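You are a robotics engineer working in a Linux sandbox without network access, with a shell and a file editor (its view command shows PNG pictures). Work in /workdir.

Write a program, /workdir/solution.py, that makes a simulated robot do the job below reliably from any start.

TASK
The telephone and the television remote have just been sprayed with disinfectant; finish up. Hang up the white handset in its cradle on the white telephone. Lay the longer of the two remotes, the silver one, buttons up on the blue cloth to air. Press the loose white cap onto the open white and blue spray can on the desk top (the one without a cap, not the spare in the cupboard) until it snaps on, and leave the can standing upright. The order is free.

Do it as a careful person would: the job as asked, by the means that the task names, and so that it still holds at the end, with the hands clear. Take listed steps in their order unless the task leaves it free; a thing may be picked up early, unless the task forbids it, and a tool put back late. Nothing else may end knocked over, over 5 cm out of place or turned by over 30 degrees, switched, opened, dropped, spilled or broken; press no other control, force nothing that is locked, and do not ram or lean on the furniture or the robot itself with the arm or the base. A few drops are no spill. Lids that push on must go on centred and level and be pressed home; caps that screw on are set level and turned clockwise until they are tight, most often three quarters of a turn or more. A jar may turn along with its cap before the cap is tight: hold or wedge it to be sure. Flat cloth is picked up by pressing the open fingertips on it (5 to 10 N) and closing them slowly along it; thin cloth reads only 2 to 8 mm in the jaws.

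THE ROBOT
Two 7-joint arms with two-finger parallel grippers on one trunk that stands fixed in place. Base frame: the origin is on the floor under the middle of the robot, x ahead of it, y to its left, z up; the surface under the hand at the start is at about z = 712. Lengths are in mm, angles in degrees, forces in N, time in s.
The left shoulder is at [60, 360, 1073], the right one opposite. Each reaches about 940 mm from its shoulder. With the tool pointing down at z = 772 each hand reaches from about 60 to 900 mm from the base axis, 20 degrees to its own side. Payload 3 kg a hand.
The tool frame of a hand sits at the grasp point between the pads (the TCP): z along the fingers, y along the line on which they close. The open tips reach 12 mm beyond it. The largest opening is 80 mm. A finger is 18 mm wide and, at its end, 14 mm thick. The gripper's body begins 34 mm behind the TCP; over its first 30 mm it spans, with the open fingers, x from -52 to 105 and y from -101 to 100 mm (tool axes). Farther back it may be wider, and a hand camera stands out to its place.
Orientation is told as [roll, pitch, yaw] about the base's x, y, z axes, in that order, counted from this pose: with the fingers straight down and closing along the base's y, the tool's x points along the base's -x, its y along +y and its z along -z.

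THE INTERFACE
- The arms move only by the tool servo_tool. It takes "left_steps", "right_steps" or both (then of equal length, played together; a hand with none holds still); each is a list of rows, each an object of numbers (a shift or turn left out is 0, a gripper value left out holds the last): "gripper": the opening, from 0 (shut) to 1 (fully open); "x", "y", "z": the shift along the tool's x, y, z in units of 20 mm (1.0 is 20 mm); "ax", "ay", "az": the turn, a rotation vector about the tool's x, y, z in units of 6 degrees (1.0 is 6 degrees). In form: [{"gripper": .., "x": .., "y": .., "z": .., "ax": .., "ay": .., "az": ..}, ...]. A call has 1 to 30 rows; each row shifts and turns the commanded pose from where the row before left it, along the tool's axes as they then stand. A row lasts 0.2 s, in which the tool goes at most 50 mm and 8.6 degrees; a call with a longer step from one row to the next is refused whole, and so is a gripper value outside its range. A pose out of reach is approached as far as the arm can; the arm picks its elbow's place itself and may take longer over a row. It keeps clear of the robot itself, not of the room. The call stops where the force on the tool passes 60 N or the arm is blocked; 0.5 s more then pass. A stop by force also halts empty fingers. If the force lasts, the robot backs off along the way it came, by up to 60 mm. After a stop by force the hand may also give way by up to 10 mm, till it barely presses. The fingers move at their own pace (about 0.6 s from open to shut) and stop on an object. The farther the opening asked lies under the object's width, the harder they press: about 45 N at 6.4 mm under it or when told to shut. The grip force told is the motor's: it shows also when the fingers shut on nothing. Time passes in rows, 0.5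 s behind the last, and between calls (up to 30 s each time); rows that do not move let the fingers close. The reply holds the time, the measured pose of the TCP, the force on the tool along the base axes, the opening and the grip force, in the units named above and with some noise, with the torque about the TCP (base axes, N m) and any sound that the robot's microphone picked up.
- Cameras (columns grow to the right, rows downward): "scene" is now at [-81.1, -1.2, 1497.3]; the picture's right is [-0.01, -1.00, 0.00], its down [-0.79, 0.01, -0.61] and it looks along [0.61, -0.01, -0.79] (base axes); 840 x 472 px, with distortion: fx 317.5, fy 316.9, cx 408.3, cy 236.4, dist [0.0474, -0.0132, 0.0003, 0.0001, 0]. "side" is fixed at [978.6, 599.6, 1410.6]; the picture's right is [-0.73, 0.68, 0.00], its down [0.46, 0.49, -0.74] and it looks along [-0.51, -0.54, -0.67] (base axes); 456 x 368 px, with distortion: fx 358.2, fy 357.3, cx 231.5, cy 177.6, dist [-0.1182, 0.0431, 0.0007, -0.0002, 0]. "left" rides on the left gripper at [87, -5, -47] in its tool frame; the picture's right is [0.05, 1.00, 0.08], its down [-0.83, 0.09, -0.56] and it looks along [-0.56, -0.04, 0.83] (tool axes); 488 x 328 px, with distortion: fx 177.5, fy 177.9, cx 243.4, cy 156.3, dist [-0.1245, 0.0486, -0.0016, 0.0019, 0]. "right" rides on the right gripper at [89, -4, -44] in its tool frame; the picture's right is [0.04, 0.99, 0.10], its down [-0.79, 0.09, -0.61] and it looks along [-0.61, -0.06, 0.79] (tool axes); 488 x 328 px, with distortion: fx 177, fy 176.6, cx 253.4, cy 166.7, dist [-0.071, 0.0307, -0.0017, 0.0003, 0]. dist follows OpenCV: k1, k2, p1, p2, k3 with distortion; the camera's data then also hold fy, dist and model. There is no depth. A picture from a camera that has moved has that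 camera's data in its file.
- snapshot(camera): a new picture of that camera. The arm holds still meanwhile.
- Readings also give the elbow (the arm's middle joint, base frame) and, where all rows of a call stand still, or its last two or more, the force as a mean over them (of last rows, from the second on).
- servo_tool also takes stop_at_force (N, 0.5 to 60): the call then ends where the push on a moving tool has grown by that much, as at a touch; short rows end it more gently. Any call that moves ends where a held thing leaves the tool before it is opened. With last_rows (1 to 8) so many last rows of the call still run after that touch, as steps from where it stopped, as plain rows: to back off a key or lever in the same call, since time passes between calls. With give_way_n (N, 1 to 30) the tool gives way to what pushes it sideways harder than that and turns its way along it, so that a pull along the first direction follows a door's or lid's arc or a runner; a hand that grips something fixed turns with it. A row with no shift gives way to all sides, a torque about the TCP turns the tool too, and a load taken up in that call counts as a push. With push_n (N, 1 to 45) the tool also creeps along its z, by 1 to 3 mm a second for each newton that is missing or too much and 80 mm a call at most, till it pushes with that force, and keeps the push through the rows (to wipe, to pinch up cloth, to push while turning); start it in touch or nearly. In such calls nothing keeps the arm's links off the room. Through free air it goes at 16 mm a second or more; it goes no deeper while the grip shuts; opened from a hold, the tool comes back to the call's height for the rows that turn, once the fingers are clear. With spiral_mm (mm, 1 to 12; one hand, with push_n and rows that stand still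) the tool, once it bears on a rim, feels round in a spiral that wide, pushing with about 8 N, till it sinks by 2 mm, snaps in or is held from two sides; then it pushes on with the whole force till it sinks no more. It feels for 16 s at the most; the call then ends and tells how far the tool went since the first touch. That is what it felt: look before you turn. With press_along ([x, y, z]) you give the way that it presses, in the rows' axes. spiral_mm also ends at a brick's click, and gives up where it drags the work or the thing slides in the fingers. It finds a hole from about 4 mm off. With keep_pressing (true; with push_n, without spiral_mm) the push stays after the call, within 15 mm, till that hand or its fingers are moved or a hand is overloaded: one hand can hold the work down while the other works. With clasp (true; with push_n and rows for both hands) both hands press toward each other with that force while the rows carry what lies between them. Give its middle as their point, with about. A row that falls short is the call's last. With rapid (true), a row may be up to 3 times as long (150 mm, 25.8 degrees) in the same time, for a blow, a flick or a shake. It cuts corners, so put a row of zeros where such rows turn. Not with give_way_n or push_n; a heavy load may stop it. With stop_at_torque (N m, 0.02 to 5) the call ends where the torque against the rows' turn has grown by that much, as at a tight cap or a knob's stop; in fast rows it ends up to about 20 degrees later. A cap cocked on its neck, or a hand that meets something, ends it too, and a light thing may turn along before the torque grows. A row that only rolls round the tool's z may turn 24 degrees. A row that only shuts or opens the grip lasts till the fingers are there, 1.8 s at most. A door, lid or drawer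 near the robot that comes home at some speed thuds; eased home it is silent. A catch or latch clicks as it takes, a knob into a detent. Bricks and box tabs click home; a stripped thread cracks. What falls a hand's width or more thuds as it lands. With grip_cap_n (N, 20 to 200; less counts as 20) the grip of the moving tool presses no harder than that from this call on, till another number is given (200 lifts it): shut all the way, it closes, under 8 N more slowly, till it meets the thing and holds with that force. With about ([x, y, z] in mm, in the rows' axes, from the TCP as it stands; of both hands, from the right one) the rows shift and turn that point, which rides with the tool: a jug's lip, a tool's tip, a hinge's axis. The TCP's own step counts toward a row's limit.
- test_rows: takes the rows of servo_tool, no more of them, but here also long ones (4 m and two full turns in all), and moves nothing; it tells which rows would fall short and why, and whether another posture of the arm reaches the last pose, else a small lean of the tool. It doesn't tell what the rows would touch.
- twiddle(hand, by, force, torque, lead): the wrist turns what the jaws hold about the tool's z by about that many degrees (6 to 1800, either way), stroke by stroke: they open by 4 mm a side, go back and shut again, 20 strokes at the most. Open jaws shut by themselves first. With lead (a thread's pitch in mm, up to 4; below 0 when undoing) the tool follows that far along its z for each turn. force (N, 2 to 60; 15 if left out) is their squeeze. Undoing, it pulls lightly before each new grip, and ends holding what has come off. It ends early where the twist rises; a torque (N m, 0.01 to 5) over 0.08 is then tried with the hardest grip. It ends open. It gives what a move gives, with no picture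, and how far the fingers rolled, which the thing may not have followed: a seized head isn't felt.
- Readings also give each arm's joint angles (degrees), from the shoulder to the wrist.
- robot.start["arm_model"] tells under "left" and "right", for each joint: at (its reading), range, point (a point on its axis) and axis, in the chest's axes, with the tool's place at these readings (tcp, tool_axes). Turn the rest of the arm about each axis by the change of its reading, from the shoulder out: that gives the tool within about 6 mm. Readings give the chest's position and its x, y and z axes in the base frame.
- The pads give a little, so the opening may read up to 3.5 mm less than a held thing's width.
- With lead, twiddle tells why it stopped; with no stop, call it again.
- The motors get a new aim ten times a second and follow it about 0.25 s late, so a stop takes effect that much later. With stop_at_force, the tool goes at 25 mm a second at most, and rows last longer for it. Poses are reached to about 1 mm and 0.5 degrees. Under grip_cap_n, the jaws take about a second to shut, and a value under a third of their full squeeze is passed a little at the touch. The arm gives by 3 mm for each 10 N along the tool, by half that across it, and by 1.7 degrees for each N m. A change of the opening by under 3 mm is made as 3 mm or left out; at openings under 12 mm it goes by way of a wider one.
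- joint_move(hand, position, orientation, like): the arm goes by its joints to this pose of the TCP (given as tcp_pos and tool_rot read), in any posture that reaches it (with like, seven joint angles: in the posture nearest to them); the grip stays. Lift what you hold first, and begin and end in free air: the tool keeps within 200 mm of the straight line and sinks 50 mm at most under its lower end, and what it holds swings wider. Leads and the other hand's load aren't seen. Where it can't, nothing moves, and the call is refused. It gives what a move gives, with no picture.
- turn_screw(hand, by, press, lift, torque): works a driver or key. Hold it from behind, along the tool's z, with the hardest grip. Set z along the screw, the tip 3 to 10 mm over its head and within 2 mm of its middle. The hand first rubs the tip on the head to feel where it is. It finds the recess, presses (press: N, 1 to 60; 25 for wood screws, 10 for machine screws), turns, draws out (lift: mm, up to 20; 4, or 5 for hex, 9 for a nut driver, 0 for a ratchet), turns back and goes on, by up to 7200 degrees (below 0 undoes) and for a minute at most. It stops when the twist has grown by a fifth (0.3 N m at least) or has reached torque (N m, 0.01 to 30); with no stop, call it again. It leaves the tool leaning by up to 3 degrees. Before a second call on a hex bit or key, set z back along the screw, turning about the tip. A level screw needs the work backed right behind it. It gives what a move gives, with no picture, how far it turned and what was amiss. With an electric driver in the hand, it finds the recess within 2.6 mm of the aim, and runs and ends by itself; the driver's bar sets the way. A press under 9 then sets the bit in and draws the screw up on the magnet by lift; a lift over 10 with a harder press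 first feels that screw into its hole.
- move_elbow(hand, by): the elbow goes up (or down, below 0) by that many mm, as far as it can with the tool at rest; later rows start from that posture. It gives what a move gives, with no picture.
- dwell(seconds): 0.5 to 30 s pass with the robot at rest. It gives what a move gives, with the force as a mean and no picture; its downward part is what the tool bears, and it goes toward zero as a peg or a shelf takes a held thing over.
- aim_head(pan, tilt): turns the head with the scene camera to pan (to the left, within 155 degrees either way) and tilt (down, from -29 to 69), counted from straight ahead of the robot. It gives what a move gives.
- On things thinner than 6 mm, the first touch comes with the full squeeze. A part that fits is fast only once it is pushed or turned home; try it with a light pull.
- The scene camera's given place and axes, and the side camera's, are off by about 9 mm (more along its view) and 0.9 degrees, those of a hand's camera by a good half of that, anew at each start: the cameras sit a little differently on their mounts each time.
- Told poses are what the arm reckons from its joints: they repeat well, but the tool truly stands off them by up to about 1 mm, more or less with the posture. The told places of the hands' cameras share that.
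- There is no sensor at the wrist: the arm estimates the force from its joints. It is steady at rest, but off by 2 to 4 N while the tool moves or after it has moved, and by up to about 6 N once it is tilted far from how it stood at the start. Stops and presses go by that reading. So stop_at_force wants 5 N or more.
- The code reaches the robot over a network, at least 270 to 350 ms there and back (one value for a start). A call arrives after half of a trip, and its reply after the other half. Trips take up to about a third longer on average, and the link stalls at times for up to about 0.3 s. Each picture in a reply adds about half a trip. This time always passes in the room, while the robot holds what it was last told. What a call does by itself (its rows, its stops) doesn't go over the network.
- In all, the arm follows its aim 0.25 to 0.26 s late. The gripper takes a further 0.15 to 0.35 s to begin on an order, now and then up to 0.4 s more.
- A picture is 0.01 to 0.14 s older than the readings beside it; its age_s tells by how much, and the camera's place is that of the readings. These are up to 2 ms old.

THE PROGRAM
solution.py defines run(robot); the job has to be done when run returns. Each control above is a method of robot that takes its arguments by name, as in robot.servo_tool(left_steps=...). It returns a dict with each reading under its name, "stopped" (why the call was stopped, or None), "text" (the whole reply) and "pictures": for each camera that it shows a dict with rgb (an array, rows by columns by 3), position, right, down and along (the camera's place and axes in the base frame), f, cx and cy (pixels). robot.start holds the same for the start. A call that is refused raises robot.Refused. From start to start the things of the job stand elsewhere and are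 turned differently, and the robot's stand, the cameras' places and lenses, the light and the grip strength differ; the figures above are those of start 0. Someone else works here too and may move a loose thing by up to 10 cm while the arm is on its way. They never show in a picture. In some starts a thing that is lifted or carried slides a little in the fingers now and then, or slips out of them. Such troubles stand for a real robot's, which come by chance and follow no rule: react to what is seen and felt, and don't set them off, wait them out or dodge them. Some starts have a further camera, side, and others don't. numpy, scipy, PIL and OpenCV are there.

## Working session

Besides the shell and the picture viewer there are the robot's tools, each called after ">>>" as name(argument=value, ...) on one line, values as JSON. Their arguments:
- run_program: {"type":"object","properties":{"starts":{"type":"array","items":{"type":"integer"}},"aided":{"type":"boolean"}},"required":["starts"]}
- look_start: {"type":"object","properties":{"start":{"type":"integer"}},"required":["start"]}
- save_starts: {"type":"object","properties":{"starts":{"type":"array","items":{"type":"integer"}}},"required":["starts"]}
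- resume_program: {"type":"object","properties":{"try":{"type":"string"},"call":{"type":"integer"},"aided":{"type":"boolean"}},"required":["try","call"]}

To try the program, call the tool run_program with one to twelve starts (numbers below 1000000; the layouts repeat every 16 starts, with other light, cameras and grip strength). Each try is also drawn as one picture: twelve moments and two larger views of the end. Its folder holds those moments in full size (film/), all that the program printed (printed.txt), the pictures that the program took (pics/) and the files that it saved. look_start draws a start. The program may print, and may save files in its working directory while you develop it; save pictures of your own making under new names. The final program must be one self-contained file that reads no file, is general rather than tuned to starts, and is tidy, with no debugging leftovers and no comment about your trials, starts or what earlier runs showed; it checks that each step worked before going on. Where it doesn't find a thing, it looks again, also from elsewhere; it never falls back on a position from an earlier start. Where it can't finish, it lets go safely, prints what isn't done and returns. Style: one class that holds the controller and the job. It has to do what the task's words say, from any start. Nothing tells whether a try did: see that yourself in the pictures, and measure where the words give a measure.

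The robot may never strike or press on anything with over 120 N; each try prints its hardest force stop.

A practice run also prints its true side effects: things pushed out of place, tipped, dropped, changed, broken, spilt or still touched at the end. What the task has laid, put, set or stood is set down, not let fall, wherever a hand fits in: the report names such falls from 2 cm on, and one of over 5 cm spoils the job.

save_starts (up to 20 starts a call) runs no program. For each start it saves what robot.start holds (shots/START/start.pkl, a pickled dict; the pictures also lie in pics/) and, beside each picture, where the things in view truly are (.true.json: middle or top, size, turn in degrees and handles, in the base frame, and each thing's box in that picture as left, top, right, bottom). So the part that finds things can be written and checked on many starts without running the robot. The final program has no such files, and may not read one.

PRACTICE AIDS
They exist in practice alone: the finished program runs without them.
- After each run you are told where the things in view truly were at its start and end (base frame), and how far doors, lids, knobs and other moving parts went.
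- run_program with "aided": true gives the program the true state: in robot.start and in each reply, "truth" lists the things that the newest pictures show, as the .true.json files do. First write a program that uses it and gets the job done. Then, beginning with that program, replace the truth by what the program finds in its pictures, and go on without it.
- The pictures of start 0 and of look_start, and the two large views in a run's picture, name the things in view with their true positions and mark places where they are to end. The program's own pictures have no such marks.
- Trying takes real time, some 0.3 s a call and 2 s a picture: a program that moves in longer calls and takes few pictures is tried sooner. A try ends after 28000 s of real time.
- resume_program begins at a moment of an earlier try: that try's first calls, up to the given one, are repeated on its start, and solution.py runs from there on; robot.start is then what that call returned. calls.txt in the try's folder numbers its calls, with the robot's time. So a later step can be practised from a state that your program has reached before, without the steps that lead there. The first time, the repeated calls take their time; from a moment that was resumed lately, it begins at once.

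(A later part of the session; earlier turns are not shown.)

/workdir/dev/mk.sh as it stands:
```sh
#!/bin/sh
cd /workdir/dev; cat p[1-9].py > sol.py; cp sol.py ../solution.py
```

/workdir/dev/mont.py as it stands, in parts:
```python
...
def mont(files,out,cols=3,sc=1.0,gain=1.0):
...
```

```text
truly, at the start (base frame, mm): telephone handset middle [776.0, -117.0, 734.0], turned -72.0 degrees; telephone cradle top [668.0, 325.0, 745.0], turned -89.0 degrees; television remote middle [371.0, -177.0, 724.0], turned -162.0 degrees; blue screen cloth middle [384.0, 166.0, 716.0], its own corners [[458.0, 243.0, 716.0], [310.0, 239.0, 716.0], [314.0, 93.0, 716.0], [460.0, 97.0, 715.0]], 100% lying open; disinfectant spray can middle [582.0, -135.0, 794.0], turned -20.0 degrees; disinfectant spray button middle [582.0, -135.0, 884.0], slid to -0.0 (shut 0.0, open 2.0); black cleaner cap middle [450.0, -421.0, 872.0], turned 176.0 degrees; television remote last channel button middle [425.0, -159.0, 736.0], slid to -0.0 (shut 0.0, open 1.0); television remote number zero button middle [405.0, -166.0, 736.0], slid to -0.0 (shut 0.0, open 1.0); television remote number seven button middle [392.0, -184.0, 736.0], slid to -0.0 (shut 0.0, open 1.0); television remote number eight button middle [388.0, -171.0, 736.0], slid to -0.0 (shut 0.0, open 1.0); green fogger cap middle [453.0, 22.0, 840.0], turned -128.0 degrees; television remote number four button middle [375.0, -190.0, 736.0], slid to -0.0 (shut 0.0, open 1.0); television remote number nine button middle [384.0, -159.0, 736.0], slid to -0.0 (shut 0.0, open 1.0); television remote number five button middle [371.0, -177.0, 736.0], slid to -0.0 (shut 0.0, open 1.0); television remote number one button middle [357.0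, -195.0, 736.0], slid to -0.0 (shut 0.0, open 1.0)
truly, at the end (base frame, mm): telephone handset middle [667.0, 325.0, 767.0], turned -89.0 degrees; telephone cradle top [668.0, 325.0, 745.0], turned -89.0 degrees; television remote middle [384.0, 164.0, 729.0], turned 167.0 degrees; blue screen cloth middle [384.0, 166.0, 716.0], its own corners [[458.0, 243.0, 716.0], [310.0, 239.0, 716.0], [314.0, 93.0, 716.0], [460.0, 96.0, 715.0]], 100% lying open; disinfectant spray can middle [583.0, -136.0, 794.0], turned -20.0 degrees; black cleaner cap middle [450.0, -421.0, 872.0], turned 176.0 degrees; stereo power button middle [477.0, 694.0, 799.0], slid to -0.0 (shut 0.0, open 2.0); stereo source button middle [507.0, 695.0, 799.0], slid to -0.0 (shut 0.0, open 2.0); stereo tuning knob middle [491.0, 749.0, 809.0], turned to 0.0 degrees (shut 0.0, open 270.0); black screen cleaner can middle [450.0, -421.0, 786.0], turned 176.0 degrees; second binder clip lever middle [492.0, -632.0, 735.0], turned to -0.0 degrees (shut 0.0, open 38.0)
truly, parts that move: disinfectant spray button slides from 0 (shut) to 2 (open) mm: -0 at the start, -0 to -0 on the way, -0 at the end; television remote last channel button slides from 0 (shut) to 1 (open) mm: -0 at the start, -0 to -0 on the way, -0 at the end; television remote number zero button slides from 0 (shut) to 1 (open) mm: -0 at the start, -0 to -0 on the way, -0 at the end; television remote number seven button slides from 0 (shut) to 1 (open) mm: -0 at the start, -0 to -0 on the way, -0 at the end; television remote number eight button slides from 0 (shut) to 1 (open) mm: -0 at the start, -0 to -0 on the way, -0 at the end; television remote number four button slides from 0 (shut) to 1 (open) mm: -0 at the start,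 -0 to -0 on the way, -0 at the end; television remote number nine button slides from 0 (shut) to 1 (open) mm: -0 at the start, -0 to -0 on the way, -0 at the end; television remote number five button slides from 0 (shut) to 1 (open) mm: -0 at the start, -0 to -0 on the way, -0 at the end
All done.

start 212: the program ran to its end; ended at 553 s after 259 calls; force stops 0; side effects: none; picture: runs/037_start212/film.png
truly, at the start (base frame, mm): telephone handset middle [877.0, -158.0, 815.0], turned -151.0 degrees; telephone cradle top [798.0, 206.0, 828.0], turned -85.0 degrees; television remote middle [479.0, -511.0, 804.0], turned 87.0 degrees; blue screen cloth middle [500.0, 15.0, 796.0], its own corners [[576.0, 104.0, 796.0], [416.0, 90.0, 795.0], [429.0, -69.0, 795.0], [588.0, -55.0, 795.0]], 100% lying open; disinfectant spray can middle [667.0, -313.0, 880.0], turned -82.0 degrees; disinfectant spray button middle [667.0, -313.0, 978.0], slid to -0.0 (shut 0.0, open 3.0); green fogger cap middle [579.0, -147.0, 931.0], turned -170.0 degrees; black cleaner cap middle [612.0, -616.0, 965.0], turned 180.0 degrees; television remote mute button middle [496.0, -422.0, 817.0], slid to -0.0 (shut 0.0, open 1.0); television remote power button middle [471.0, -420.0, 817.0], slid to -0.0 (shut 0.0, open 1.0); television remote channel up button middle [493.0, -447.0, 817.0], slid to -0.0 (shut 0.0, open 1.0); telephone redial key middle [750.0, 133.0, 829.0], slid to -0.0 (shut 0.0, open 2.0); telephone flash key middle [753.0, 100.0, 829.0], slid to -0.0 (shut 0.0, open 2.0); television remote volume up button middle [470.0, -445.0, 817.0], slid to -0.0 (shut 0.0, open 1.0); television remote channel down button middle [492.0, -466.0, 817.0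], slid to -0.0 (shut 0.0, open 1.0); stereo remote back button middle [484.0, -241.0, 814.0], slid to -0.0 (shut 0.0, open 1.0)
truly, at the end (base frame, mm): telephone handset middle [797.0, 206.0, 851.0], turned -85.0 degrees; telephone cradle top [798.0, 206.0, 828.0], turned -85.0 degrees; television remote middle [497.0, 13.0, 810.0], turned 19.0 degrees; blue screen cloth middle [500.0, 15.0, 796.0], its own corners [[576.0, 104.0, 796.0], [415.0, 90.0, 795.0], [429.0, -68.0, 796.0], [588.0, -54.0, 795.0]], 100% lying open; disinfectant spray can middle [667.0, -313.0, 880.0], turned -81.0 degrees; black cleaner cap middle [612.0, -616.0, 965.0], turned 180.0 degrees; stereo power button middle [565.0, 594.0, 886.0], slid to -0.0 (shut 0.0, open 2.0); stereo tuning knob middle [577.0, 655.0, 897.0], turned to 0.0 degrees (shut 0.0, open 270.0); stereo source button middle [599.0, 597.0, 886.0], slid to -0.0 (shut 0.0, open 2.0); black screen cleaner can middle [612.0, -616.0, 872.0], turned 180.0 degrees
truly, parts that move: disinfectant spray button slides from 0 (shut) to 3 (open) mm: -0 at the start, -0 to -0 on the way, -0 at the end; television remote mute button slides from 0 (shut) to 1 (open) mm: -0 at the start, -0 to -0 on the way, -0 at the end; television remote power button slides from 0 (shut) to 1 (open) mm: -0 at the start, -0 to -0 on the way, -0 at the end; television remote channel up button slides from 0 (shut) to 1 (open) mm: -0 at the start, -0 to -0 on the way, -0 at the end; telephone redial key slides from 0 (shut) to 2 (open) mm: -0 at the start, -0 to -0 on the way, -0 at the end; telephone flash key slides from 0 (shut) to 2 (open) mm: -0 at the start, -0 to -0 on the way, -0 at the end; television remote volume up button slides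 from 0 (shut) to 1 (open) mm: -0 at the start, -0 to -0 on the way, -0 at the end; television remote channel down button slides from 0 (shut) to 1 (open) mm: -0 at the start, -0 to -0 on the way, -0 at the end
All done.

start 213: the program ran to its end; ended at 450 s after 218 calls; force stops 0; side effects: fogger was pushed out of place; picture: runs/037_start213/film.png
truly, at the start (base frame, mm): telephone handset middle [493.0, 81.0, 720.0], turned 10.0 degrees; telephone cradle top [618.0, 307.0, 731.0], turned -85.0 degrees; television remote middle [348.0, -213.0, 710.0], turned -178.0 degrees; blue screen cloth middle [351.0, 135.0, 703.0], its own corners [[419.0, 215.0, 703.0], [275.0, 203.0, 702.0], [288.0, 60.0, 702.0], [430.0, 73.0, 702.0]], 100% lying open; disinfectant spray can middle [660.0, -11.0, 778.0], turned -111.0 degrees; telephone flash key middle [578.0, 212.0, 732.0], slid to -0.0 (shut 0.0, open 2.0); telephone redial key middle [575.0, 242.0, 732.0], slid to -0.0 (shut 0.0, open 2.0); telephone number zero key middle [603.0, 229.0, 732.0], slid to -0.0 (shut 0.0, open 2.0); telephone hash key middle [604.0, 210.0, 732.0], slid to -0.0 (shut 0.0, open 2.0); telephone star key middle [601.0, 248.0, 732.0], slid to -0.0 (shut 0.0, open 2.0); disinfectant spray button middle [660.0, -11.0, 866.0], slid to -0.0 (shut 0.0, open 2.0); telephone number eight key middle [621.0, 230.0, 732.0], slid to -0.0 (shut 0.0, open 2.0); telephone number nine key middle [623.0, 211.0, 732.0], slid to -0.0 (shut 0.0, open 2.0); telephone number seven key middle [620.0, 249.0, 732.0], slid to -0.0 (shut 0.0, open 2.0); telephone number five key middle [640.0, 232.0, 732.0], slid to -0.0 (shut 0.0, open 2.0); telephone number six key middle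 [642.0, 213.0, 732.0], slid to -0.0 (shut 0.0, open 2.0)
truly, at the end (base frame, mm): telephone handset middle [616.0, 307.0, 752.0], turned -85.0 degrees; telephone cradle top [618.0, 307.0, 731.0], turned -85.0 degrees; television remote middle [350.0, 139.0, 715.0], turned 145.0 degrees; blue screen cloth middle [351.0, 139.0, 702.0], its own corners [[411.0, 227.0, 703.0], [270.0, 201.0, 702.0], [292.0, 59.0, 702.0], [434.0, 85.0, 702.0]], 100% lying open; disinfectant spray can middle [657.0, -16.0, 778.0], turned -111.0 degrees; black cleaner cap middle [451.0, -431.0, 854.0], turned 180.0 degrees; stereo power button middle [409.0, 655.0, 783.0], slid to -0.0 (shut 0.0, open 2.0); stereo tuning knob middle [420.0, 709.0, 793.0], turned to 0.0 degrees (shut 0.0, open 270.0); stereo source button middle [439.0, 657.0, 783.0], slid to -0.0 (shut 0.0, open 2.0); stereo disc lid middle [532.0, 676.0, 784.0], turned to -0.0 degrees (shut 0.0, open 100.0); music disc middle [531.0, 684.0, 775.0], turned -145.0 degrees; black screen cleaner can middle [451.0, -431.0, 771.0], turned 180.0 degrees
truly, parts that move: telephone flash key slides from 0 (shut) to 2 (open) mm: -0 at the start, -0 to -0 on the way, -0 at the end; telephone redial key slides from 0 (shut) to 2 (open) mm: -0 at the start, -0 to -0 on the way, -0 at the end; telephone number zero key slides from 0 (shut) to 2 (open) mm: -0 at the start, -0 to -0 on the way, -0 at the end; telephone hash key slides from 0 (shut) to 2 (open) mm: -0 at the start, -0 to -0 on the way, -0 at the end; telephone star key slides from 0 (shut) to 2 (open) mm: -0 at the start, -0 to -0 on the way, -0 at the end; disinfectant spray button slides from 0 (shut) to 2 (open) mm: -0 at the start, -0 to -0 on the way, -0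 at the end; telephone number eight key slides from 0 (shut) to 2 (open) mm: -0 at the start, -0 to -0 on the way, -0 at the end; telephone number nine key slides from 0 (shut) to 2 (open) mm: -0 at the start, -0 to -0 on the way, -0 at the end
All done.

start 214: the program ran to its end; ended at 491 s after 233 calls; force stops 0; side effects: none; picture: runs/037_start214/film.png
truly, at the start (base frame, mm): telephone handset middle [815.0, 65.0, 804.0], turned -119.0 degrees; telephone cradle top [906.0, 279.0, 817.0], turned -92.0 degrees; television remote middle [562.0, -265.0, 793.0], turned -170.0 degrees; blue screen cloth middle [588.0, 122.0, 785.0], its own corners [[672.0, 203.0, 783.0], [513.0, 206.0, 784.0], [509.0, 47.0, 784.0], [668.0, 43.0, 784.0]], 99% lying open; disinfectant spray can middle [898.0, -63.0, 869.0], turned 120.0 degrees; green fogger cap middle [653.0, -51.0, 919.0], turned -178.0 degrees; disinfectant spray button middle [898.0, -63.0, 967.0], slid to -0.0 (shut 0.0, open 3.0); green fogger can middle [653.0, -51.0, 849.0], turned -178.0 degrees; television remote last channel button middle [624.0, -254.0, 806.0], slid to -0.0 (shut 0.0, open 1.0); coiled handset cord middle [691.0, 213.0, 794.0]; television remote number zero button middle [601.0, -258.0, 806.0], slid to -0.0 (shut 0.0, open 1.0); television remote number nine button middle [579.0, -248.0, 806.0], slid to -0.0 (shut 0.0, open 1.0); television remote number eight button middle [582.0, -262.0, 806.0], slid to -0.0 (shut 0.0, open 1.0); television remote number seven button middle [584.0, -276.0, 806.0], slid to -0.0 (shut 0.0, open 1.0); black cleaner cap middle [629.0, -518.0, 954.0], turned 173.0 degrees; television remote number six button middle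 [560.0, -251.0, 806.0], slid to -0.0 (shut 0.0, open 1.0)
truly, at the end (base frame, mm): telephone handset middle [903.0, 280.0, 840.0], turned -92.0 degrees; telephone cradle top [906.0, 279.0, 817.0], turned -92.0 degrees; television remote middle [591.0, 118.0, 798.0], turned 149.0 degrees; blue screen cloth middle [588.0, 122.0, 785.0], its own corners [[675.0, 202.0, 785.0], [513.0, 208.0, 784.0], [508.0, 46.0, 784.0], [668.0, 43.0, 784.0]], 100% lying open; disinfectant spray can middle [898.0, -63.0, 869.0], turned 120.0 degrees; black cleaner cap middle [629.0, -518.0, 954.0], turned 173.0 degrees; black screen cleaner can middle [629.0, -518.0, 861.0], turned 173.0 degrees; keyboard tick key middle [375.0, -683.0, 711.0], slid to -0.0 (shut 0.0, open 4.0); keyboard tab key middle [354.0, -687.0, 710.0], slid to -0.0 (shut 0.0, open 4.0); keyboard caps key middle [334.0, -688.0, 709.0], slid to -0.0 (shut 0.0, open 4.0); keyboard esc key middle [400.0, -685.0, 713.0], slid to -0.0 (shut 0.0, open 4.0)
truly, parts that move: disinfectant spray button slides from 0 (shut) to 3 (open) mm: -0 at the start, -0 to -0 on the way, -0 at the end; television remote last channel button slides from 0 (shut) to 1 (open) mm: -0 at the start, -0 to -0 on the way, -0 at the end; television remote number zero button slides from 0 (shut) to 1 (open) mm: -0 at the start, -0 to -0 on the way, -0 at the end; television remote number nine button slides from 0 (shut) to 1 (open) mm: -0 at the start, -0 to -0 on the way, -0 at the end; television remote number eight button slides from 0 (shut) to 1 (open) mm: -0 at the start, -0 to -0 on the way, -0 at the end; television remote number seven button slides from 0 (shut) to 1 (open) mm: -0 at the start, -0 to -0 on the way, -0 at the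 end; television remote number six button slides from 0 (shut) to 1 (open) mm: -0 at the start, -0 to -0 on the way, -0 at the end; television remote number five button slides from 0 (shut) to 1 (open) mm: -0 at the start, -0 to -0 on the way, -0 at the end
All done.

start 215: the program ran to its end; ended at 754 s after 356 calls; force stops 0; side effects: none; picture: runs/037_start215/film.png
truly, at the start (base frame, mm): telephone handset middle [743.0, -84.0, 805.0], turned -35.0 degrees; telephone cradle top [768.0, 200.0, 817.0], turned -88.0 degrees; television remote middle [442.0, -341.0, 794.0], turned -156.0 degrees; blue screen cloth middle [462.0, 23.0, 786.0], its own corners [[542.0, 108.0, 786.0], [381.0, 101.0, 785.0], [388.0, -57.0, 785.0], [546.0, -51.0, 785.0]], 100% lying open; disinfectant spray can middle [796.0, -264.0, 869.0], turned -69.0 degrees; black cleaner cap middle [544.0, -612.0, 954.0], turned 177.0 degrees; green fogger cap middle [548.0, -131.0, 920.0], turned 171.0 degrees; stereo power button middle [554.0, 597.0, 875.0], slid to -0.0 (shut 0.0, open 2.0); television remote last channel button middle [499.0, -316.0, 807.0], slid to -0.0 (shut 0.0, open 1.0); television remote number seven button middle [466.0, -346.0, 807.0], slid to -0.0 (shut 0.0, open 1.0); stereo tuning knob middle [569.0, 657.0, 886.0], turned to 0.0 degrees (shut 0.0, open 270.0); television remote number eight button middle [460.0, -333.0, 807.0], slid to -0.0 (shut 0.0, open 1.0); television remote number four button middle [448.0, -354.0, 807.0], slid to -0.0 (shut 0.0, open 1.0); television remote number nine button middle [454.0, -320.0, 807.0], slid to -0.0 (shut 0.0, open 1.0); television remote number five button middle [442.0, -341.0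, 807.0], slid to -0.0 (shut 0.0, open 1.0); television remote number one button middle [430.0, -363.0, 807.0], slid to -0.0 (shut 0.0, open 1.0)
truly, at the end (base frame, mm): telephone handset middle [767.0, 200.0, 840.0], turned -88.0 degrees; telephone cradle top [768.0, 200.0, 817.0], turned -88.0 degrees; television remote middle [461.0, 19.0, 799.0], turned -135.0 degrees; blue screen cloth middle [463.0, 23.0, 785.0], its own corners [[541.0, 111.0, 785.0], [381.0, 101.0, 785.0], [388.0, -57.0, 784.0], [546.0, -50.0, 785.0]], 100% lying open; disinfectant spray can middle [798.0, -264.0, 869.0], turned -69.0 degrees; black cleaner cap middle [544.0, -612.0, 954.0], turned 177.0 degrees; stereo power button middle [554.0, 597.0, 875.0], slid to -0.0 (shut 0.0, open 2.0); stereo tuning knob middle [569.0, 657.0, 886.0], turned to 0.0 degrees (shut 0.0, open 270.0); black screen cleaner can middle [544.0, -612.0, 862.0], turned 177.0 degrees; stereo source button middle [588.0, 598.0, 875.0], slid to -0.0 (shut 0.0, open 2.0); card case lid middle [544.0, -495.0, 793.0], turned to -0.0 degrees (shut 0.0, open 115.0); metal card case middle [544.0, -496.0, 787.0], turned -126.0 degrees; black memory stick middle [585.0, -594.0, 787.0], turned -176.0 degrees
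truly, parts that move: stereo power button slides from 0 (shut) to 2 (open) mm: -0 at the start, -0 to -0 on the way, -0 at the end; television remote last channel button slides from 0 (shut) to 1 (open) mm: -0 at the start, -0 to -0 on the way, -0 at the end; television remote number seven button slides from 0 (shut) to 1 (open) mm: -0 at the start, -0 to -0 on the way, -0 at the end; stereo tuning knob turns from 0 (shut) to 270 (open) degrees: 0 at the start, 0 to 0 on the way, 0 at the end; television remote number eight button slides from 0 (shut) to 1 (open) mm: -0 at the start, -0 to -0 on the way, -0 at the end; television remote number four button slides from 0 (shut) to 1 (open) mm: -0 at the start, -0 to -0 on the way, -0 at the end; television remote number nine button slides from 0 (shut) to 1 (open) mm: -0 at the start, -0 to -0 on the way, -0 at the end; television remote number five button slides from 0 (shut) to 1 (open) mm: -0 at the start, -0 to -0 on the way, -0 at the end
Trouble: the handset slipped out of the fingers
All done.

start 217: the program ran to its end; ended at 595 s after 268 calls; force stops 0; side effects: none; picture: runs/037_start217/film.png
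truly, at the start (base frame, mm): telephone handset middle [808.0, -51.0, 792.0], turned 136.0 degrees; telephone cradle top [868.0, 236.0, 805.0], turned -93.0 degrees; television remote middle [511.0, -287.0, 781.0], turned -1.0 degrees; blue screen cloth middle [553.0, 87.0, 773.0], its own corners [[638.0, 164.0, 773.0], [480.0, 171.0, 773.0], [473.0, 15.0, 773.0], [630.0, 8.0, 772.0]], 100% lying open; disinfectant spray can middle [920.0, -298.0, 856.0], turned 90.0 degrees; black cleaner cap middle [582.0, -544.0, 940.0], turned 172.0 degrees; green fogger cap middle [604.0, -83.0, 906.0], turned 166.0 degrees; television remote mute button middle [599.0, -300.0, 794.0], slid to -0.0 (shut 0.0, open 1.0); television remote channel up button middle [575.0, -299.0, 794.0], slid to -0.0 (shut 0.0, open 1.0); television remote power button middle [600.0, -276.0, 794.0], slid to -0.0 (shut 0.0, open 1.0); television remote volume up button middle [575.0, -276.0, 794.0], slid to -0.0 (shut 0.0, open 1.0); television remote channel down button middle [555.0, -299.0, 794.0], slid to -0.0 (shut 0.0, open 1.0); television remote volume down button middle [556.0, -276.0, 794.0], slid to -0.0 (shut 0.0, open 1.0); television remote number three button middle [530.0, -301.0, 794.0], slid to -0.0 (shut 0.0, open 1.0); television remote number two button middle [531.0, -287.0, 794.0], slid to -0.0 (shut 0.0, open 1.0); television remote number one button middle [531.0, -273.0, 794.0], slid to -0.0 (shut 0.0, open 1.0)
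truly, at the end (base frame, mm): telephone handset middle [865.0, 237.0, 827.0], turned -93.0 degrees; telephone cradle top [868.0, 236.0, 805.0], turned -93.0 degrees; television remote middle [556.0, 87.0, 787.0], turned 42.0 degrees; blue screen cloth middle [553.0, 87.0, 773.0], its own corners [[638.0, 165.0, 772.0], [480.0, 171.0, 773.0], [473.0, 15.0, 772.0], [630.0, 8.0, 772.0]], 100% lying open; disinfectant spray can middle [921.0, -297.0, 856.0], turned 89.0 degrees; black cleaner cap middle [582.0, -544.0, 940.0], turned 172.0 degrees; black screen cleaner can middle [582.0, -544.0, 848.0], turned 172.0 degrees
truly, parts that move: television remote mute button slides from 0 (shut) to 1 (open) mm: -0 at the start, -0 to -0 on the way, -0 at the end; television remote channel up button slides from 0 (shut) to 1 (open) mm: -0 at the start, -0 to -0 on the way, -0 at the end; television remote power button slides from 0 (shut) to 1 (open) mm: -0 at the start, -0 to -0 on the way, -0 at the end; television remote volume up button slides from 0 (shut) to 1 (open) mm: -0 at the start, -0 to -0 on the way, -0 at the end; television remote channel down button slides from 0 (shut) to 1 (open) mm: -0 at the start, -0 to -0 on the way, -0 at the end; television remote volume down button slides from 0 (shut) to 1 (open) mm: -0 at the start, -0 to -0 on the way, -0 at the end; television remote number three button slides from 0 (shut) to 1 (open) mm: -0 at the start, -0 to -0 on the way, -0 at the end; television remote number two button slides from 0 (shut) to 1 (open) mm: -0 at the start, -0 to -0 on the way, -0 at the end
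All done.

start 218: the program ran to its end; ended at 451 s after 219 calls; force stops 0; side effects: none; picture: runs/037_start218/film.png
truly, at the start (base frame, mm): telephone handset middle [659.0, 146.0, 748.0], turned -61.0 degrees; telephone cradle top [667.0, 356.0, 759.0], turned -88.0 degrees; television remote middle [368.0, -198.0, 738.0], turned 177.0 degrees; blue screen cloth middle [381.0, 192.0, 730.0], its own corners [[455.0, 272.0, 730.0], [306.0, 266.0, 729.0], [312.0, 118.0, 729.0], [459.0, 123.0, 729.0]], 100% lying open; disinfectant spray can middle [623.0, -30.0, 808.0], turned -158.0 degrees; disinfectant spray button middle [623.0, -30.0, 899.0], slid to -0.0 (shut 0.0, open 2.0); black cleaner cap middle [456.0, -400.0, 887.0], turned 177.0 degrees; order sheet middle [607.0, -295.0, 727.0], its own corners [[702.0, -153.0, 727.0], [493.0, -167.0, 727.0], [511.0, -437.0, 727.0], [720.0, -423.0, 727.0]], 100% lying open; television remote last channel button middle [426.0, -201.0, 750.0], slid to -0.0 (shut 0.0, open 1.0); green fogger cap middle [438.0, 43.0, 855.0], turned -117.0 degrees; black screen cleaner can middle [456.0, -400.0, 801.0], turned 177.0 degrees; card case lid middle [456.0, -290.0, 736.0], turned to -0.0 degrees (shut 0.0, open 115.0); television remote number zero button middle [404.0, -200.0, 750.0], slid to -0.0 (shut 0.0, open 1.0); metal card case middle [457.0, -291.0, 731.0], turned -126.0 degrees; television remote number eight button middle [386.0, -199.0, 750.0], slid to -0.0 (shut 0.0, open 1.0); television remote number nine button middle [387.0, -186.0, 750.0], slid to -0.0 (shut 0.0, open 1.0)
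truly, at the end (base frame, mm): telephone handset middle [665.0, 357.0, 781.0], turned -88.0 degrees; telephone cradle top [667.0, 356.0, 759.0], turned -88.0 degrees; television remote middle [379.0, 192.0, 742.0], turned 135.0 degrees; blue screen cloth middle [381.0, 192.0, 729.0], its own corners [[453.0, 271.0, 729.0], [306.0, 265.0, 729.0], [312.0, 118.0, 729.0], [459.0, 124.0, 729.0]], 99% lying open; disinfectant spray can middle [623.0, -30.0, 808.0], turned -158.0 degrees; black cleaner cap middle [456.0, -400.0, 887.0], turned 177.0 degrees; stereo power button middle [468.0, 727.0, 814.0], slid to -0.0 (shut 0.0, open 2.0); stereo source button middle [499.0, 728.0, 814.0], slid to -0.0 (shut 0.0, open 2.0); stereo tuning knob middle [482.0, 783.0, 824.0], turned to 0.0 degrees (shut 0.0, open 270.0); black screen cleaner can middle [456.0, -400.0, 801.0], turned 177.0 degrees; second binder clip lever middle [502.0, -613.0, 750.0], turned to -0.0 degrees (shut 0.0, open 38.0)
truly, parts that move: disinfectant spray button slides from 0 (shut) to 2 (open) mm: -0 at the start, -0 to -0 on the way, -0 at the end; television remote last channel button slides from 0 (shut) to 1 (open) mm: -0 at the start, -0 to -0 on the way, -0 at the end; card case lid turns from 0 (shut) to 115 (open) degrees: -0 at the start, -0 to -0 on the way, -0 at the end; television remote number zero button slides from 0 (shut) to 1 (open) mm: -0 at the start, -0 to -0 on the way, -0 at the end; television remote number eight button slides from 0 (shut) to 1 (open) mm: -0 at the start, -0 to -0 on the way, -0 at the end; television remote number nine button slides from 0 (shut) to 1 (open) mm: -0 at the start, -0 to -0 on the way, -0 at the end; stereo power button slides from 0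 (shut) to 2 (open) mm: -0 at the start, -0 to -0 on the way, -0 at the end; stereo source button slides from 0 (shut) to 2 (open) mm: -0 at the start, -0 to -0 on the way, -0 at the end
All done.

start 219: the program ran to its end; ended at 824 s after 379 calls; force stops 0; side effects: none; picture: runs/037_start219/film.png
truly, at the start (base frame, mm): telephone handset middle [757.0, -57.0, 740.0], turned 105.0 degrees; telephone cradle top [759.0, 191.0, 751.0], turned -96.0 degrees; television remote middle [353.0, -327.0, 730.0], turned 74.0 degrees; blue screen cloth middle [457.0, 66.0, 722.0], its own corners [[540.0, 135.0, 722.0], [392.0, 148.0, 721.0], [378.0, 2.0, 721.0], [525.0, -12.0, 721.0]], 100% lying open; disinfectant spray can middle [787.0, -194.0, 800.0], turned -42.0 degrees; black cleaner cap middle [454.0, -527.0, 878.0], turned 169.0 degrees; disinfectant spray button middle [787.0, -194.0, 890.0], slid to -0.0 (shut 0.0, open 2.0); green fogger cap middle [514.0, -89.0, 846.0], turned -145.0 degrees; black screen cleaner can middle [454.0, -527.0, 792.0], turned 169.0 degrees; telephone flash key middle [701.0, 102.0, 753.0], slid to -0.0 (shut 0.0, open 2.0); order sheet middle [616.0, -443.0, 719.0], its own corners [[729.0, -315.0, 719.0], [520.0, -302.0, 719.0], [503.0, -571.0, 719.0], [712.0, -584.0, 719.0]], 100% lying open; card case lid middle [468.0, -419.0, 729.0], turned to -0.0 degrees (shut 0.0, open 115.0); metal card case middle [469.0, -420.0, 723.0], turned -134.0 degrees; green fogger can middle [514.0, -89.0, 782.0], turned -145.0 degrees; telephone number nine key middle [747.0, 93.0, 753.0], slid to -0.0 (shut 0.0, open 2.0); coiled handset cord middle [751.0, 92.0, 751.0]
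truly, at the end (base frame, mm): telephone handset middle [760.0, 191.0, 773.0], turned -97.0 degrees; telephone cradle top [759.0, 191.0, 751.0], turned -96.0 degrees; television remote middle [460.0, 67.0, 734.0], turned 41.0 degrees; blue screen cloth middle [457.0, 66.0, 721.0], its own corners [[540.0, 134.0, 721.0], [392.0, 148.0, 721.0], [378.0, 2.0, 721.0], [525.0, -12.0, 721.0]], 100% lying open; disinfectant spray can middle [787.0, -193.0, 800.0], turned -42.0 degrees; black cleaner cap middle [454.0, -527.0, 878.0], turned 169.0 degrees; black screen cleaner can middle [454.0, -527.0, 792.0], turned 169.0 degrees; stereo power button middle [611.0, 582.0, 805.0], slid to -0.0 (shut 0.0, open 2.0)
truly, parts that move: disinfectant spray button slides from 0 (shut) to 2 (open) mm: -0 at the start, -0 to -0 on the way, -0 at the end; telephone flash key slides from 0 (shut) to 2 (open) mm: -0 at the start, -0 to -0 on the way, -0 at the end; card case lid turns from 0 (shut) to 115 (open) degrees: -0 at the start, -0 to -0 on the way, -0 at the end; telephone number nine key slides from 0 (shut) to 2 (open) mm: -0 at the start, -0 to -0 on the way, -0 at the end; left mouse button slides from 0 (shut) to 1 (open) mm: -0 at the start, -0 to -0 on the way, -0 at the end; mouse wheel turns from 0 (shut) to 360 (open) degrees: 0 at the start, 0 to 0 on the way, 0 at the end; stereo power button slides from 0 (shut) to 2 (open) mm: -0 at the start, -0 to -0 on the way, -0 at the end; telephone number four key slides from 0 (shut) to 2 (open) mm: -0 at the start, -0 to -0 on the way, -0 at the end
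Trouble: the remote slipped out of the fingers
Trouble: the remote slipped out of the fingers
Trouble: the right hand did not get where it was sent
All done.

start 220: the program ran to its end; ended at 597 s after 282 calls; force stops 0; side effects: none; picture: runs/037_start220/film.png
truly, at the start (base frame, mm): telephone handset middle [839.0, 85.0, 799.0], turned 130.0 degrees; telephone cradle top [944.0, 336.0, 812.0], turned -95.0 degrees; television remote middle [555.0, -198.0, 788.0], turned 180.0 degrees; blue screen cloth middle [619.0, 196.0, 780.0], its own corners [[709.0, 271.0, 780.0], [548.0, 284.0, 779.0], [536.0, 125.0, 779.0], [694.0, 113.0, 779.0]], 100% lying open; disinfectant spray can middle [892.0, -122.0, 864.0], turned 79.0 degrees; black cleaner cap middle [626.0, -445.0, 949.0], turned 170.0 degrees; television remote channel down button middle [510.0, -186.0, 801.0], slid to -0.0 (shut 0.0, open 1.0); television remote volume down button middle [510.0, -209.0, 801.0], slid to -0.0 (shut 0.0, open 1.0); green fogger cap middle [669.0, 25.0, 915.0], turned -147.0 degrees; television remote channel up button middle [491.0, -186.0, 801.0], slid to -0.0 (shut 0.0, open 1.0); television remote volume up button middle [490.0, -209.0, 801.0], slid to -0.0 (shut 0.0, open 1.0); television remote mute button middle [466.0, -185.0, 801.0], slid to -0.0 (shut 0.0, open 1.0); television remote power button middle [465.0, -210.0, 801.0], slid to -0.0 (shut 0.0, open 1.0); television remote last channel button middle [618.0, -198.0, 801.0], slid to -0.0 (shut 0.0, open 1.0); stereo remote back button middle [560.0, -72.0, 798.0], slid to -0.0 (shut 0.0, open 1.0); stereo remote play button middle [542.0, -62.0, 798.0], slid to -0.0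 (shut 0.0, open 1.0)
truly, at the end (base frame, mm): telephone handset middle [942.0, 334.0, 835.0], turned -95.0 degrees; telephone cradle top [944.0, 336.0, 812.0], turned -95.0 degrees; television remote middle [619.0, 196.0, 794.0], turned 133.0 degrees; blue screen cloth middle [619.0, 196.0, 780.0], its own corners [[705.0, 273.0, 780.0], [546.0, 282.0, 779.0], [536.0, 125.0, 780.0], [695.0, 114.0, 779.0]], 100% lying open; disinfectant spray can middle [890.0, -123.0, 864.0], turned 78.0 degrees; black cleaner cap middle [626.0, -445.0, 949.0], turned 170.0 degrees; keyboard tick key middle [363.0, -597.0, 707.0], slid to -0.0 (shut 0.0, open 4.0); keyboard one key middle [361.0, -617.0, 707.0], slid to -0.0 (shut 0.0, open 4.0); keyboard tab key middle [343.0, -599.0, 705.0], slid to -0.0 (shut 0.0, open 4.0); keyboard q key middle [340.0, -624.0, 705.0], slid to -0.0 (shut 0.0, open 4.0); keyboard esc key middle [389.0, -600.0, 708.0], slid to -0.0 (shut 0.0, open 4.0); keyboard two key middle [358.0, -636.0, 707.0], slid to -0.0 (shut 0.0, open 4.0); keyboard caps key middle [323.0, -599.0, 704.0], slid to -0.0 (shut 0.0, open 4.0); keyboard f one key middle [384.0, -640.0, 708.0], slid to -0.0 (shut 0.0, open 4.0); keyboard w key middle [337.0, -644.0, 705.0], slid to -0.0 (shut 0.0, open 4.0); keyboard a key middle [319.0, -626.0, 704.0], slid to -0.0 (shut 0.0, open 4.0)
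truly, parts that move: television remote channel down button slides from 0 (shut) to 1 (open) mm: -0 at the start, -0 to -0 on the way, -0 at the end; television remote volume down button slides from 0 (shut) to 1 (open) mm: -0 at the start, -0 to -0 on the way, -0 at the end; television remote channel up button slides from 0 (shut) to 1 (open) mm: -0 at the start, -0 to -0 on the way, -0 at the end; television remote volume up button slides from 0 (shut) to 1 (open) mm: -0 at the start, -0 to -0 on the way, -0 at the end; television remote mute button slides from 0 (shut) to 1 (open) mm: -0 at the start, -0 to -0 on the way, -0 at the end; television remote power button slides from 0 (shut) to 1 (open) mm: -0 at the start, -0 to -0 on the way, -0 at the end; television remote last channel button slides from 0 (shut) to 1 (open) mm: -0 at the start, -0 to -0 on the way, -0 at the end; stereo remote back button slides from 0 (shut) to 1 (open) mm: -0 at the start, -0 to -0 on the way, -0 at the end
All done.
```

View /workdir/runs/037_start213/film.png

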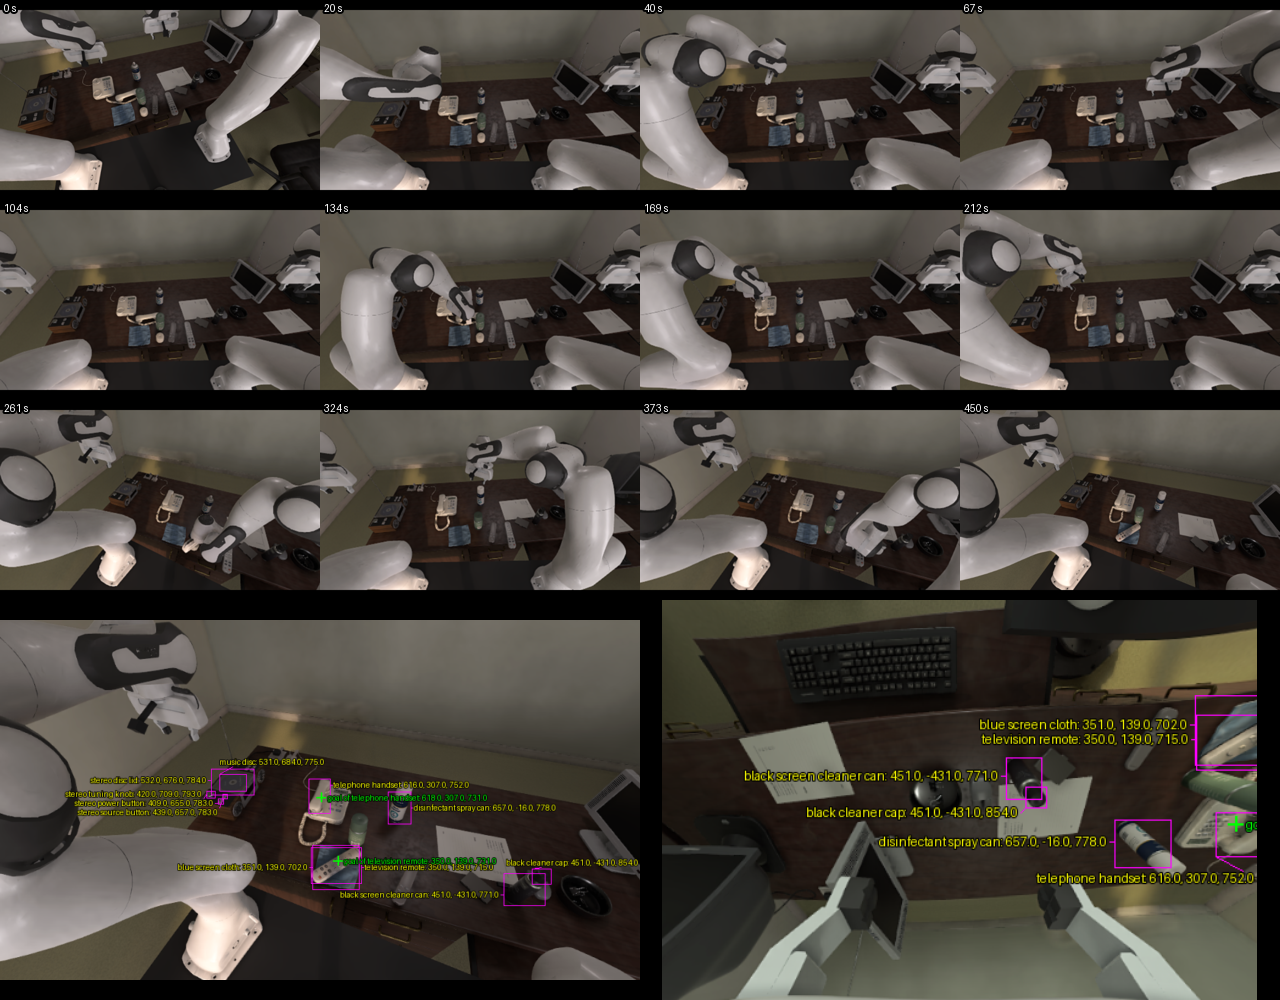

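```bash
cd /workdir/runs/037_start213; ls pics | grep png | tr '\n' ' '; head -5 calls.txt | cut -c1-250; grep -n snapshot calls.txt | cut -c1-60 | tr '\n' ';'
```

```text
000_left.png 000_right.png 000_scene.png 000_side.png 009_scene.png 013_left.png 019_scene.png 023_left.png 027_left.png 031_left.png 035_left.png 042_right.png 046_right.png 050_right.png 054_right.png 063_left.png 067_left.png 070_left.png 087_left.png 093_left.png 097_left.png 100_left.png 117_left.png 120_left.png 124_left.png 127_scene.png 135_right.png 139_right.png 142_right.png 156_right.png 159_right.png 162_right.png 178_right.png 181_right.png 184_right.png 188_scene.png 193_scene.png 200_right.png 203_right.png 206_right.png 219_right.png 222_right.png 226_right.png 242_right.png 245_right.png 248_right.png 251_scene.png 1 3.9 s servo_tool
2 5.2 s dwell
3 9.4 s servo_tool
4 10.7 s dwell
5 12.2 s aim_head
7:7 13.8 s snapshot;10:10 20.5 s snapshot;15:15 29.5 s snapshot;18:18 34.9 s snapshot;21:21 41.4 s snapshot;24:24 47.6 s snapshot;27:27 55.2 s snapshot;32:32 66.9 s snapshot;35:35 73.3 s snapshot;38:38 79.6 s snapshot;41:41 87.2 s snapshot;48:48 113.7 s snapshot;51:51 121.5 s snapshot;54:54 126.3 s snapshot;68:68 151.2 s snapshot;73:73 159.8 s snapshot;76:76 170.5 s snapshot;79:79 175.9 s snapshot;93:93 201.6 s snapshot;96:96 207.4 s snapshot;99:99 213.6 s snapshot;102:102 217.0 s snapshot;109:109 240.0 s snapshot;112:112 248.0 s snapshot;115:115 252.8 s snapshot;127:127 275.5 s snapshot;130:130 278.7 s snapshot;133:133 282.7 s snapshot;147:147 309.0 s snapshot;150:150 314.8 s snapshot;153:153 321.2 s snapshot;156:156 324.6 s snapshot;161:161 335.1 s snapshot;167:167 354.7 s snapshot;170:170 363.2 s snapshot;173:173 368.0 s snapshot;185:185 388.5 s snapshot;188:188 392.1 s snapshot;191:191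 396.4 s snapshot;206:206 421.4 s snapshot;209:209 427.4 s snapshot;212:212 433.6 s snapshot;215:215 436.7 s snapshot;
```

```bash
cd /workdir/dev; ls ../runs/037_start213/film; python - <<'E'
import cv2; from mont import mont
d='/workdir/runs/037_start213/pics/'
ims=[cv2.imread(d+n+'.png') for n in ('127_scene','135_right','139_right','142_right','156_right','188_scene')]
ims=[i[90:418,176:664].copy() if i.shape[1]>600 else i for i in ims]
mont(ims,'v.png',3,1.0,1.4)
E
sed -n 103,128p ../runs/037_start213/calls.txt | tr '\n' ';'; cat ../runs/037_start213/pics/142_right.json
```

```text
00_0s.png
01_20s.png
02_40s.png
03_67s.png
04_104s.png
05_134s.png
06_169s.png
07_212s.png
08_261s.png
09_324s.png
10_373s.png
11_450s.png
103 227.6 s servo_tool;104 228.9 s dwell;105 232.0 s test_rows;106 237.0 s servo_tool;107 238.3 s dwell;108 239.7 s servo_tool;109 240.0 s snapshot;110 246.3 s servo_tool;111 247.7 s dwell;112 248.0 s snapshot;113 251.2 s servo_tool;114 252.5 s dwell;115 252.8 s snapshot;116 254.3 s servo_tool;117 255.6 s dwell;118 257.3 s servo_tool;119 258.6 s dwell;120 260.6 s servo_tool;121 262.6 s servo_tool;122 263.9 s dwell;123 267.5 s servo_tool;124 268.8 s dwell;125 273.9 s servo_tool;126 275.2 s dwell;127 275.5 s snapshot;128 277.0 s servo_tool;{"position": [277.2, -81.3, 808.9], "right": [-0.8672, 0.498, 0.0074], "down": [0.4303, 0.7416, 0.5146], "along": [0.2507, 0.4494, -0.8574], "f": 175.0, "cx": 232.8, "cy": 162.0, "fy": 174.6, "dist": [-0.1364, 0.0414, -0.0008, 0.0008, 0], "model": "radial", "age_s": 0.015}
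```

View /workdir/dev/v.png

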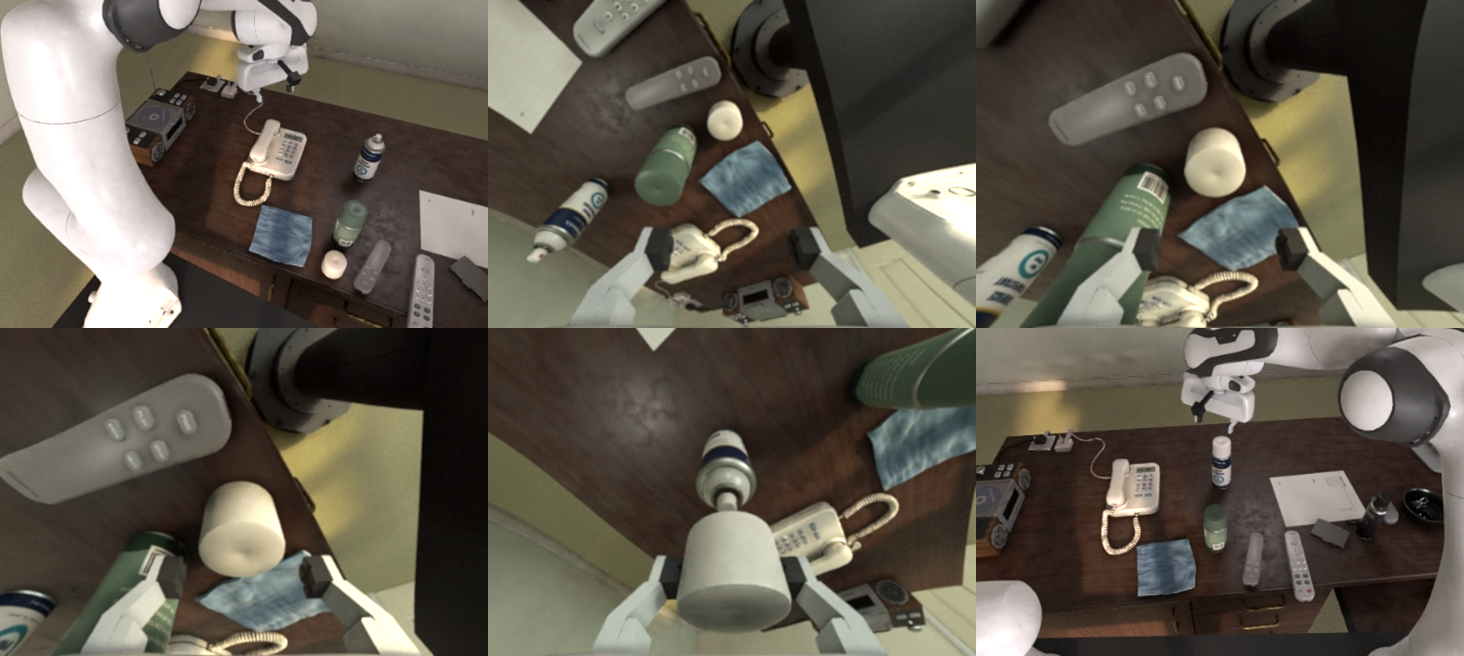

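```bash
cd /workdir/dev; python - <<'E'
import cv2; from mont import mont
d='/workdir/runs/037_start213/pics/'
ims=[cv2.imread(d+n+'.png') for n in ('019_scene','193_scene','200_right','219_right','222_right','226_right','242_right','248_right','251_scene')]
ims=[i[90:418,176:664].copy() if i.shape[1]>600 else i for i in ims]
mont(ims,'v.png',3,1.0,1.4)
E
cat replay.py | head -50
```

```text
# replay(run): fake robot that plays back the recorded replies
import pickle,glob,cv2,sys,os
def records(run):
    out=[]
    with open(f'/workdir/runs/{run}/replies.pkl','rb') as f:
        while True:
            try:
                out.append(pickle.load(f)); out[-1][2].setdefault('t',out[-2][2]['t'] if len(out)>1 else 0)
            except EOFError: return out
def with_rgb(run,n,reply):
    for c,p in reply['pictures'].items():
        f=f'/workdir/runs/{run}/pics/{n:03d}_{c}.png'
        if os.path.exists(f): p['rgb']=cv2.imread(f)[...,::-1].copy()
    return reply
class Done(BaseException): pass
class Fake:
    class Refused(Exception): pass
    def __init__(s,run):
        s.run=run; s.R=records(run); s.n=0; s.start=s.R[0][2]
        s.files=sorted((f for f in glob.glob(f'/workdir/runs/{run}/pics/*.png') if not os.path.basename(f).startswith('000')),key=lambda f:int(os.path.basename(f).split('_')[0]))
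        s.snaps=[i for i,r in enumerate(s.R) if r[0]=='snapshot']
    def reply(s,n):
        name,a,r=s.R[n]
        if name=='snapshot':
            r['file']=s.files[s.snaps.index(n)]; r['pictures'][a['camera']]['rgb']=cv2.imread(r['file'])[...,::-1].copy()
        return r
    def __getattr__(s,name):
        def f(**a):
            s.n+=1
            if s.n>=len(s.R) or s.R[s.n][0]!=name: raise Done(f'diverged at {s.n} {name}')
            return s.reply(s.n)
        return f
```

View /workdir/dev/v.png

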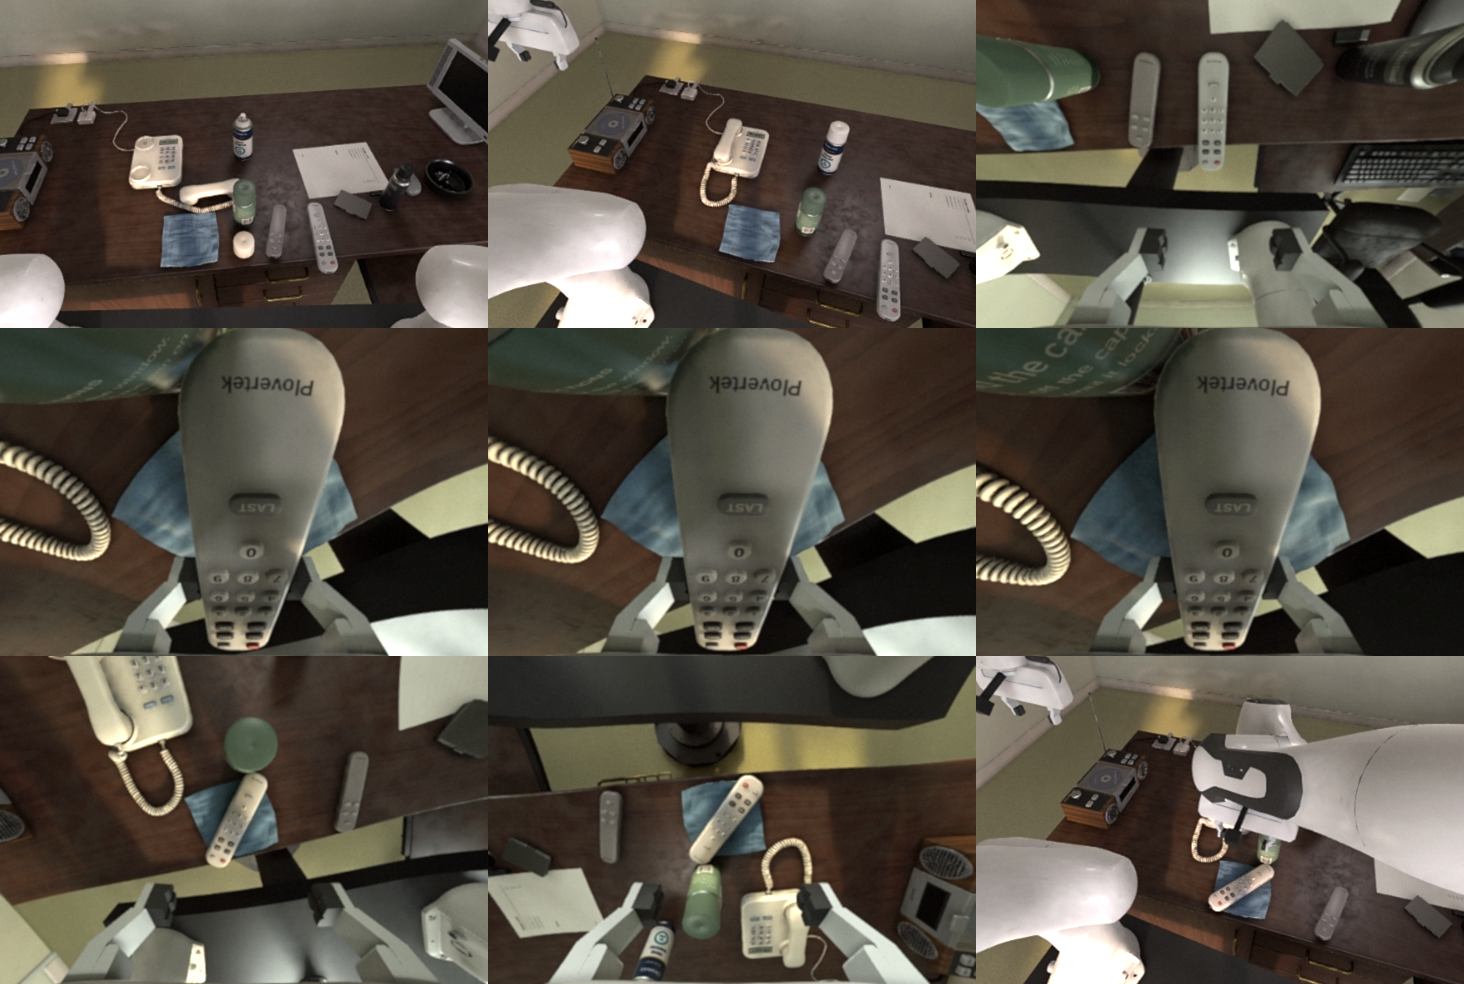

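```bash
cd /workdir; sh dev/mk.sh
```

```text
(no output)
```

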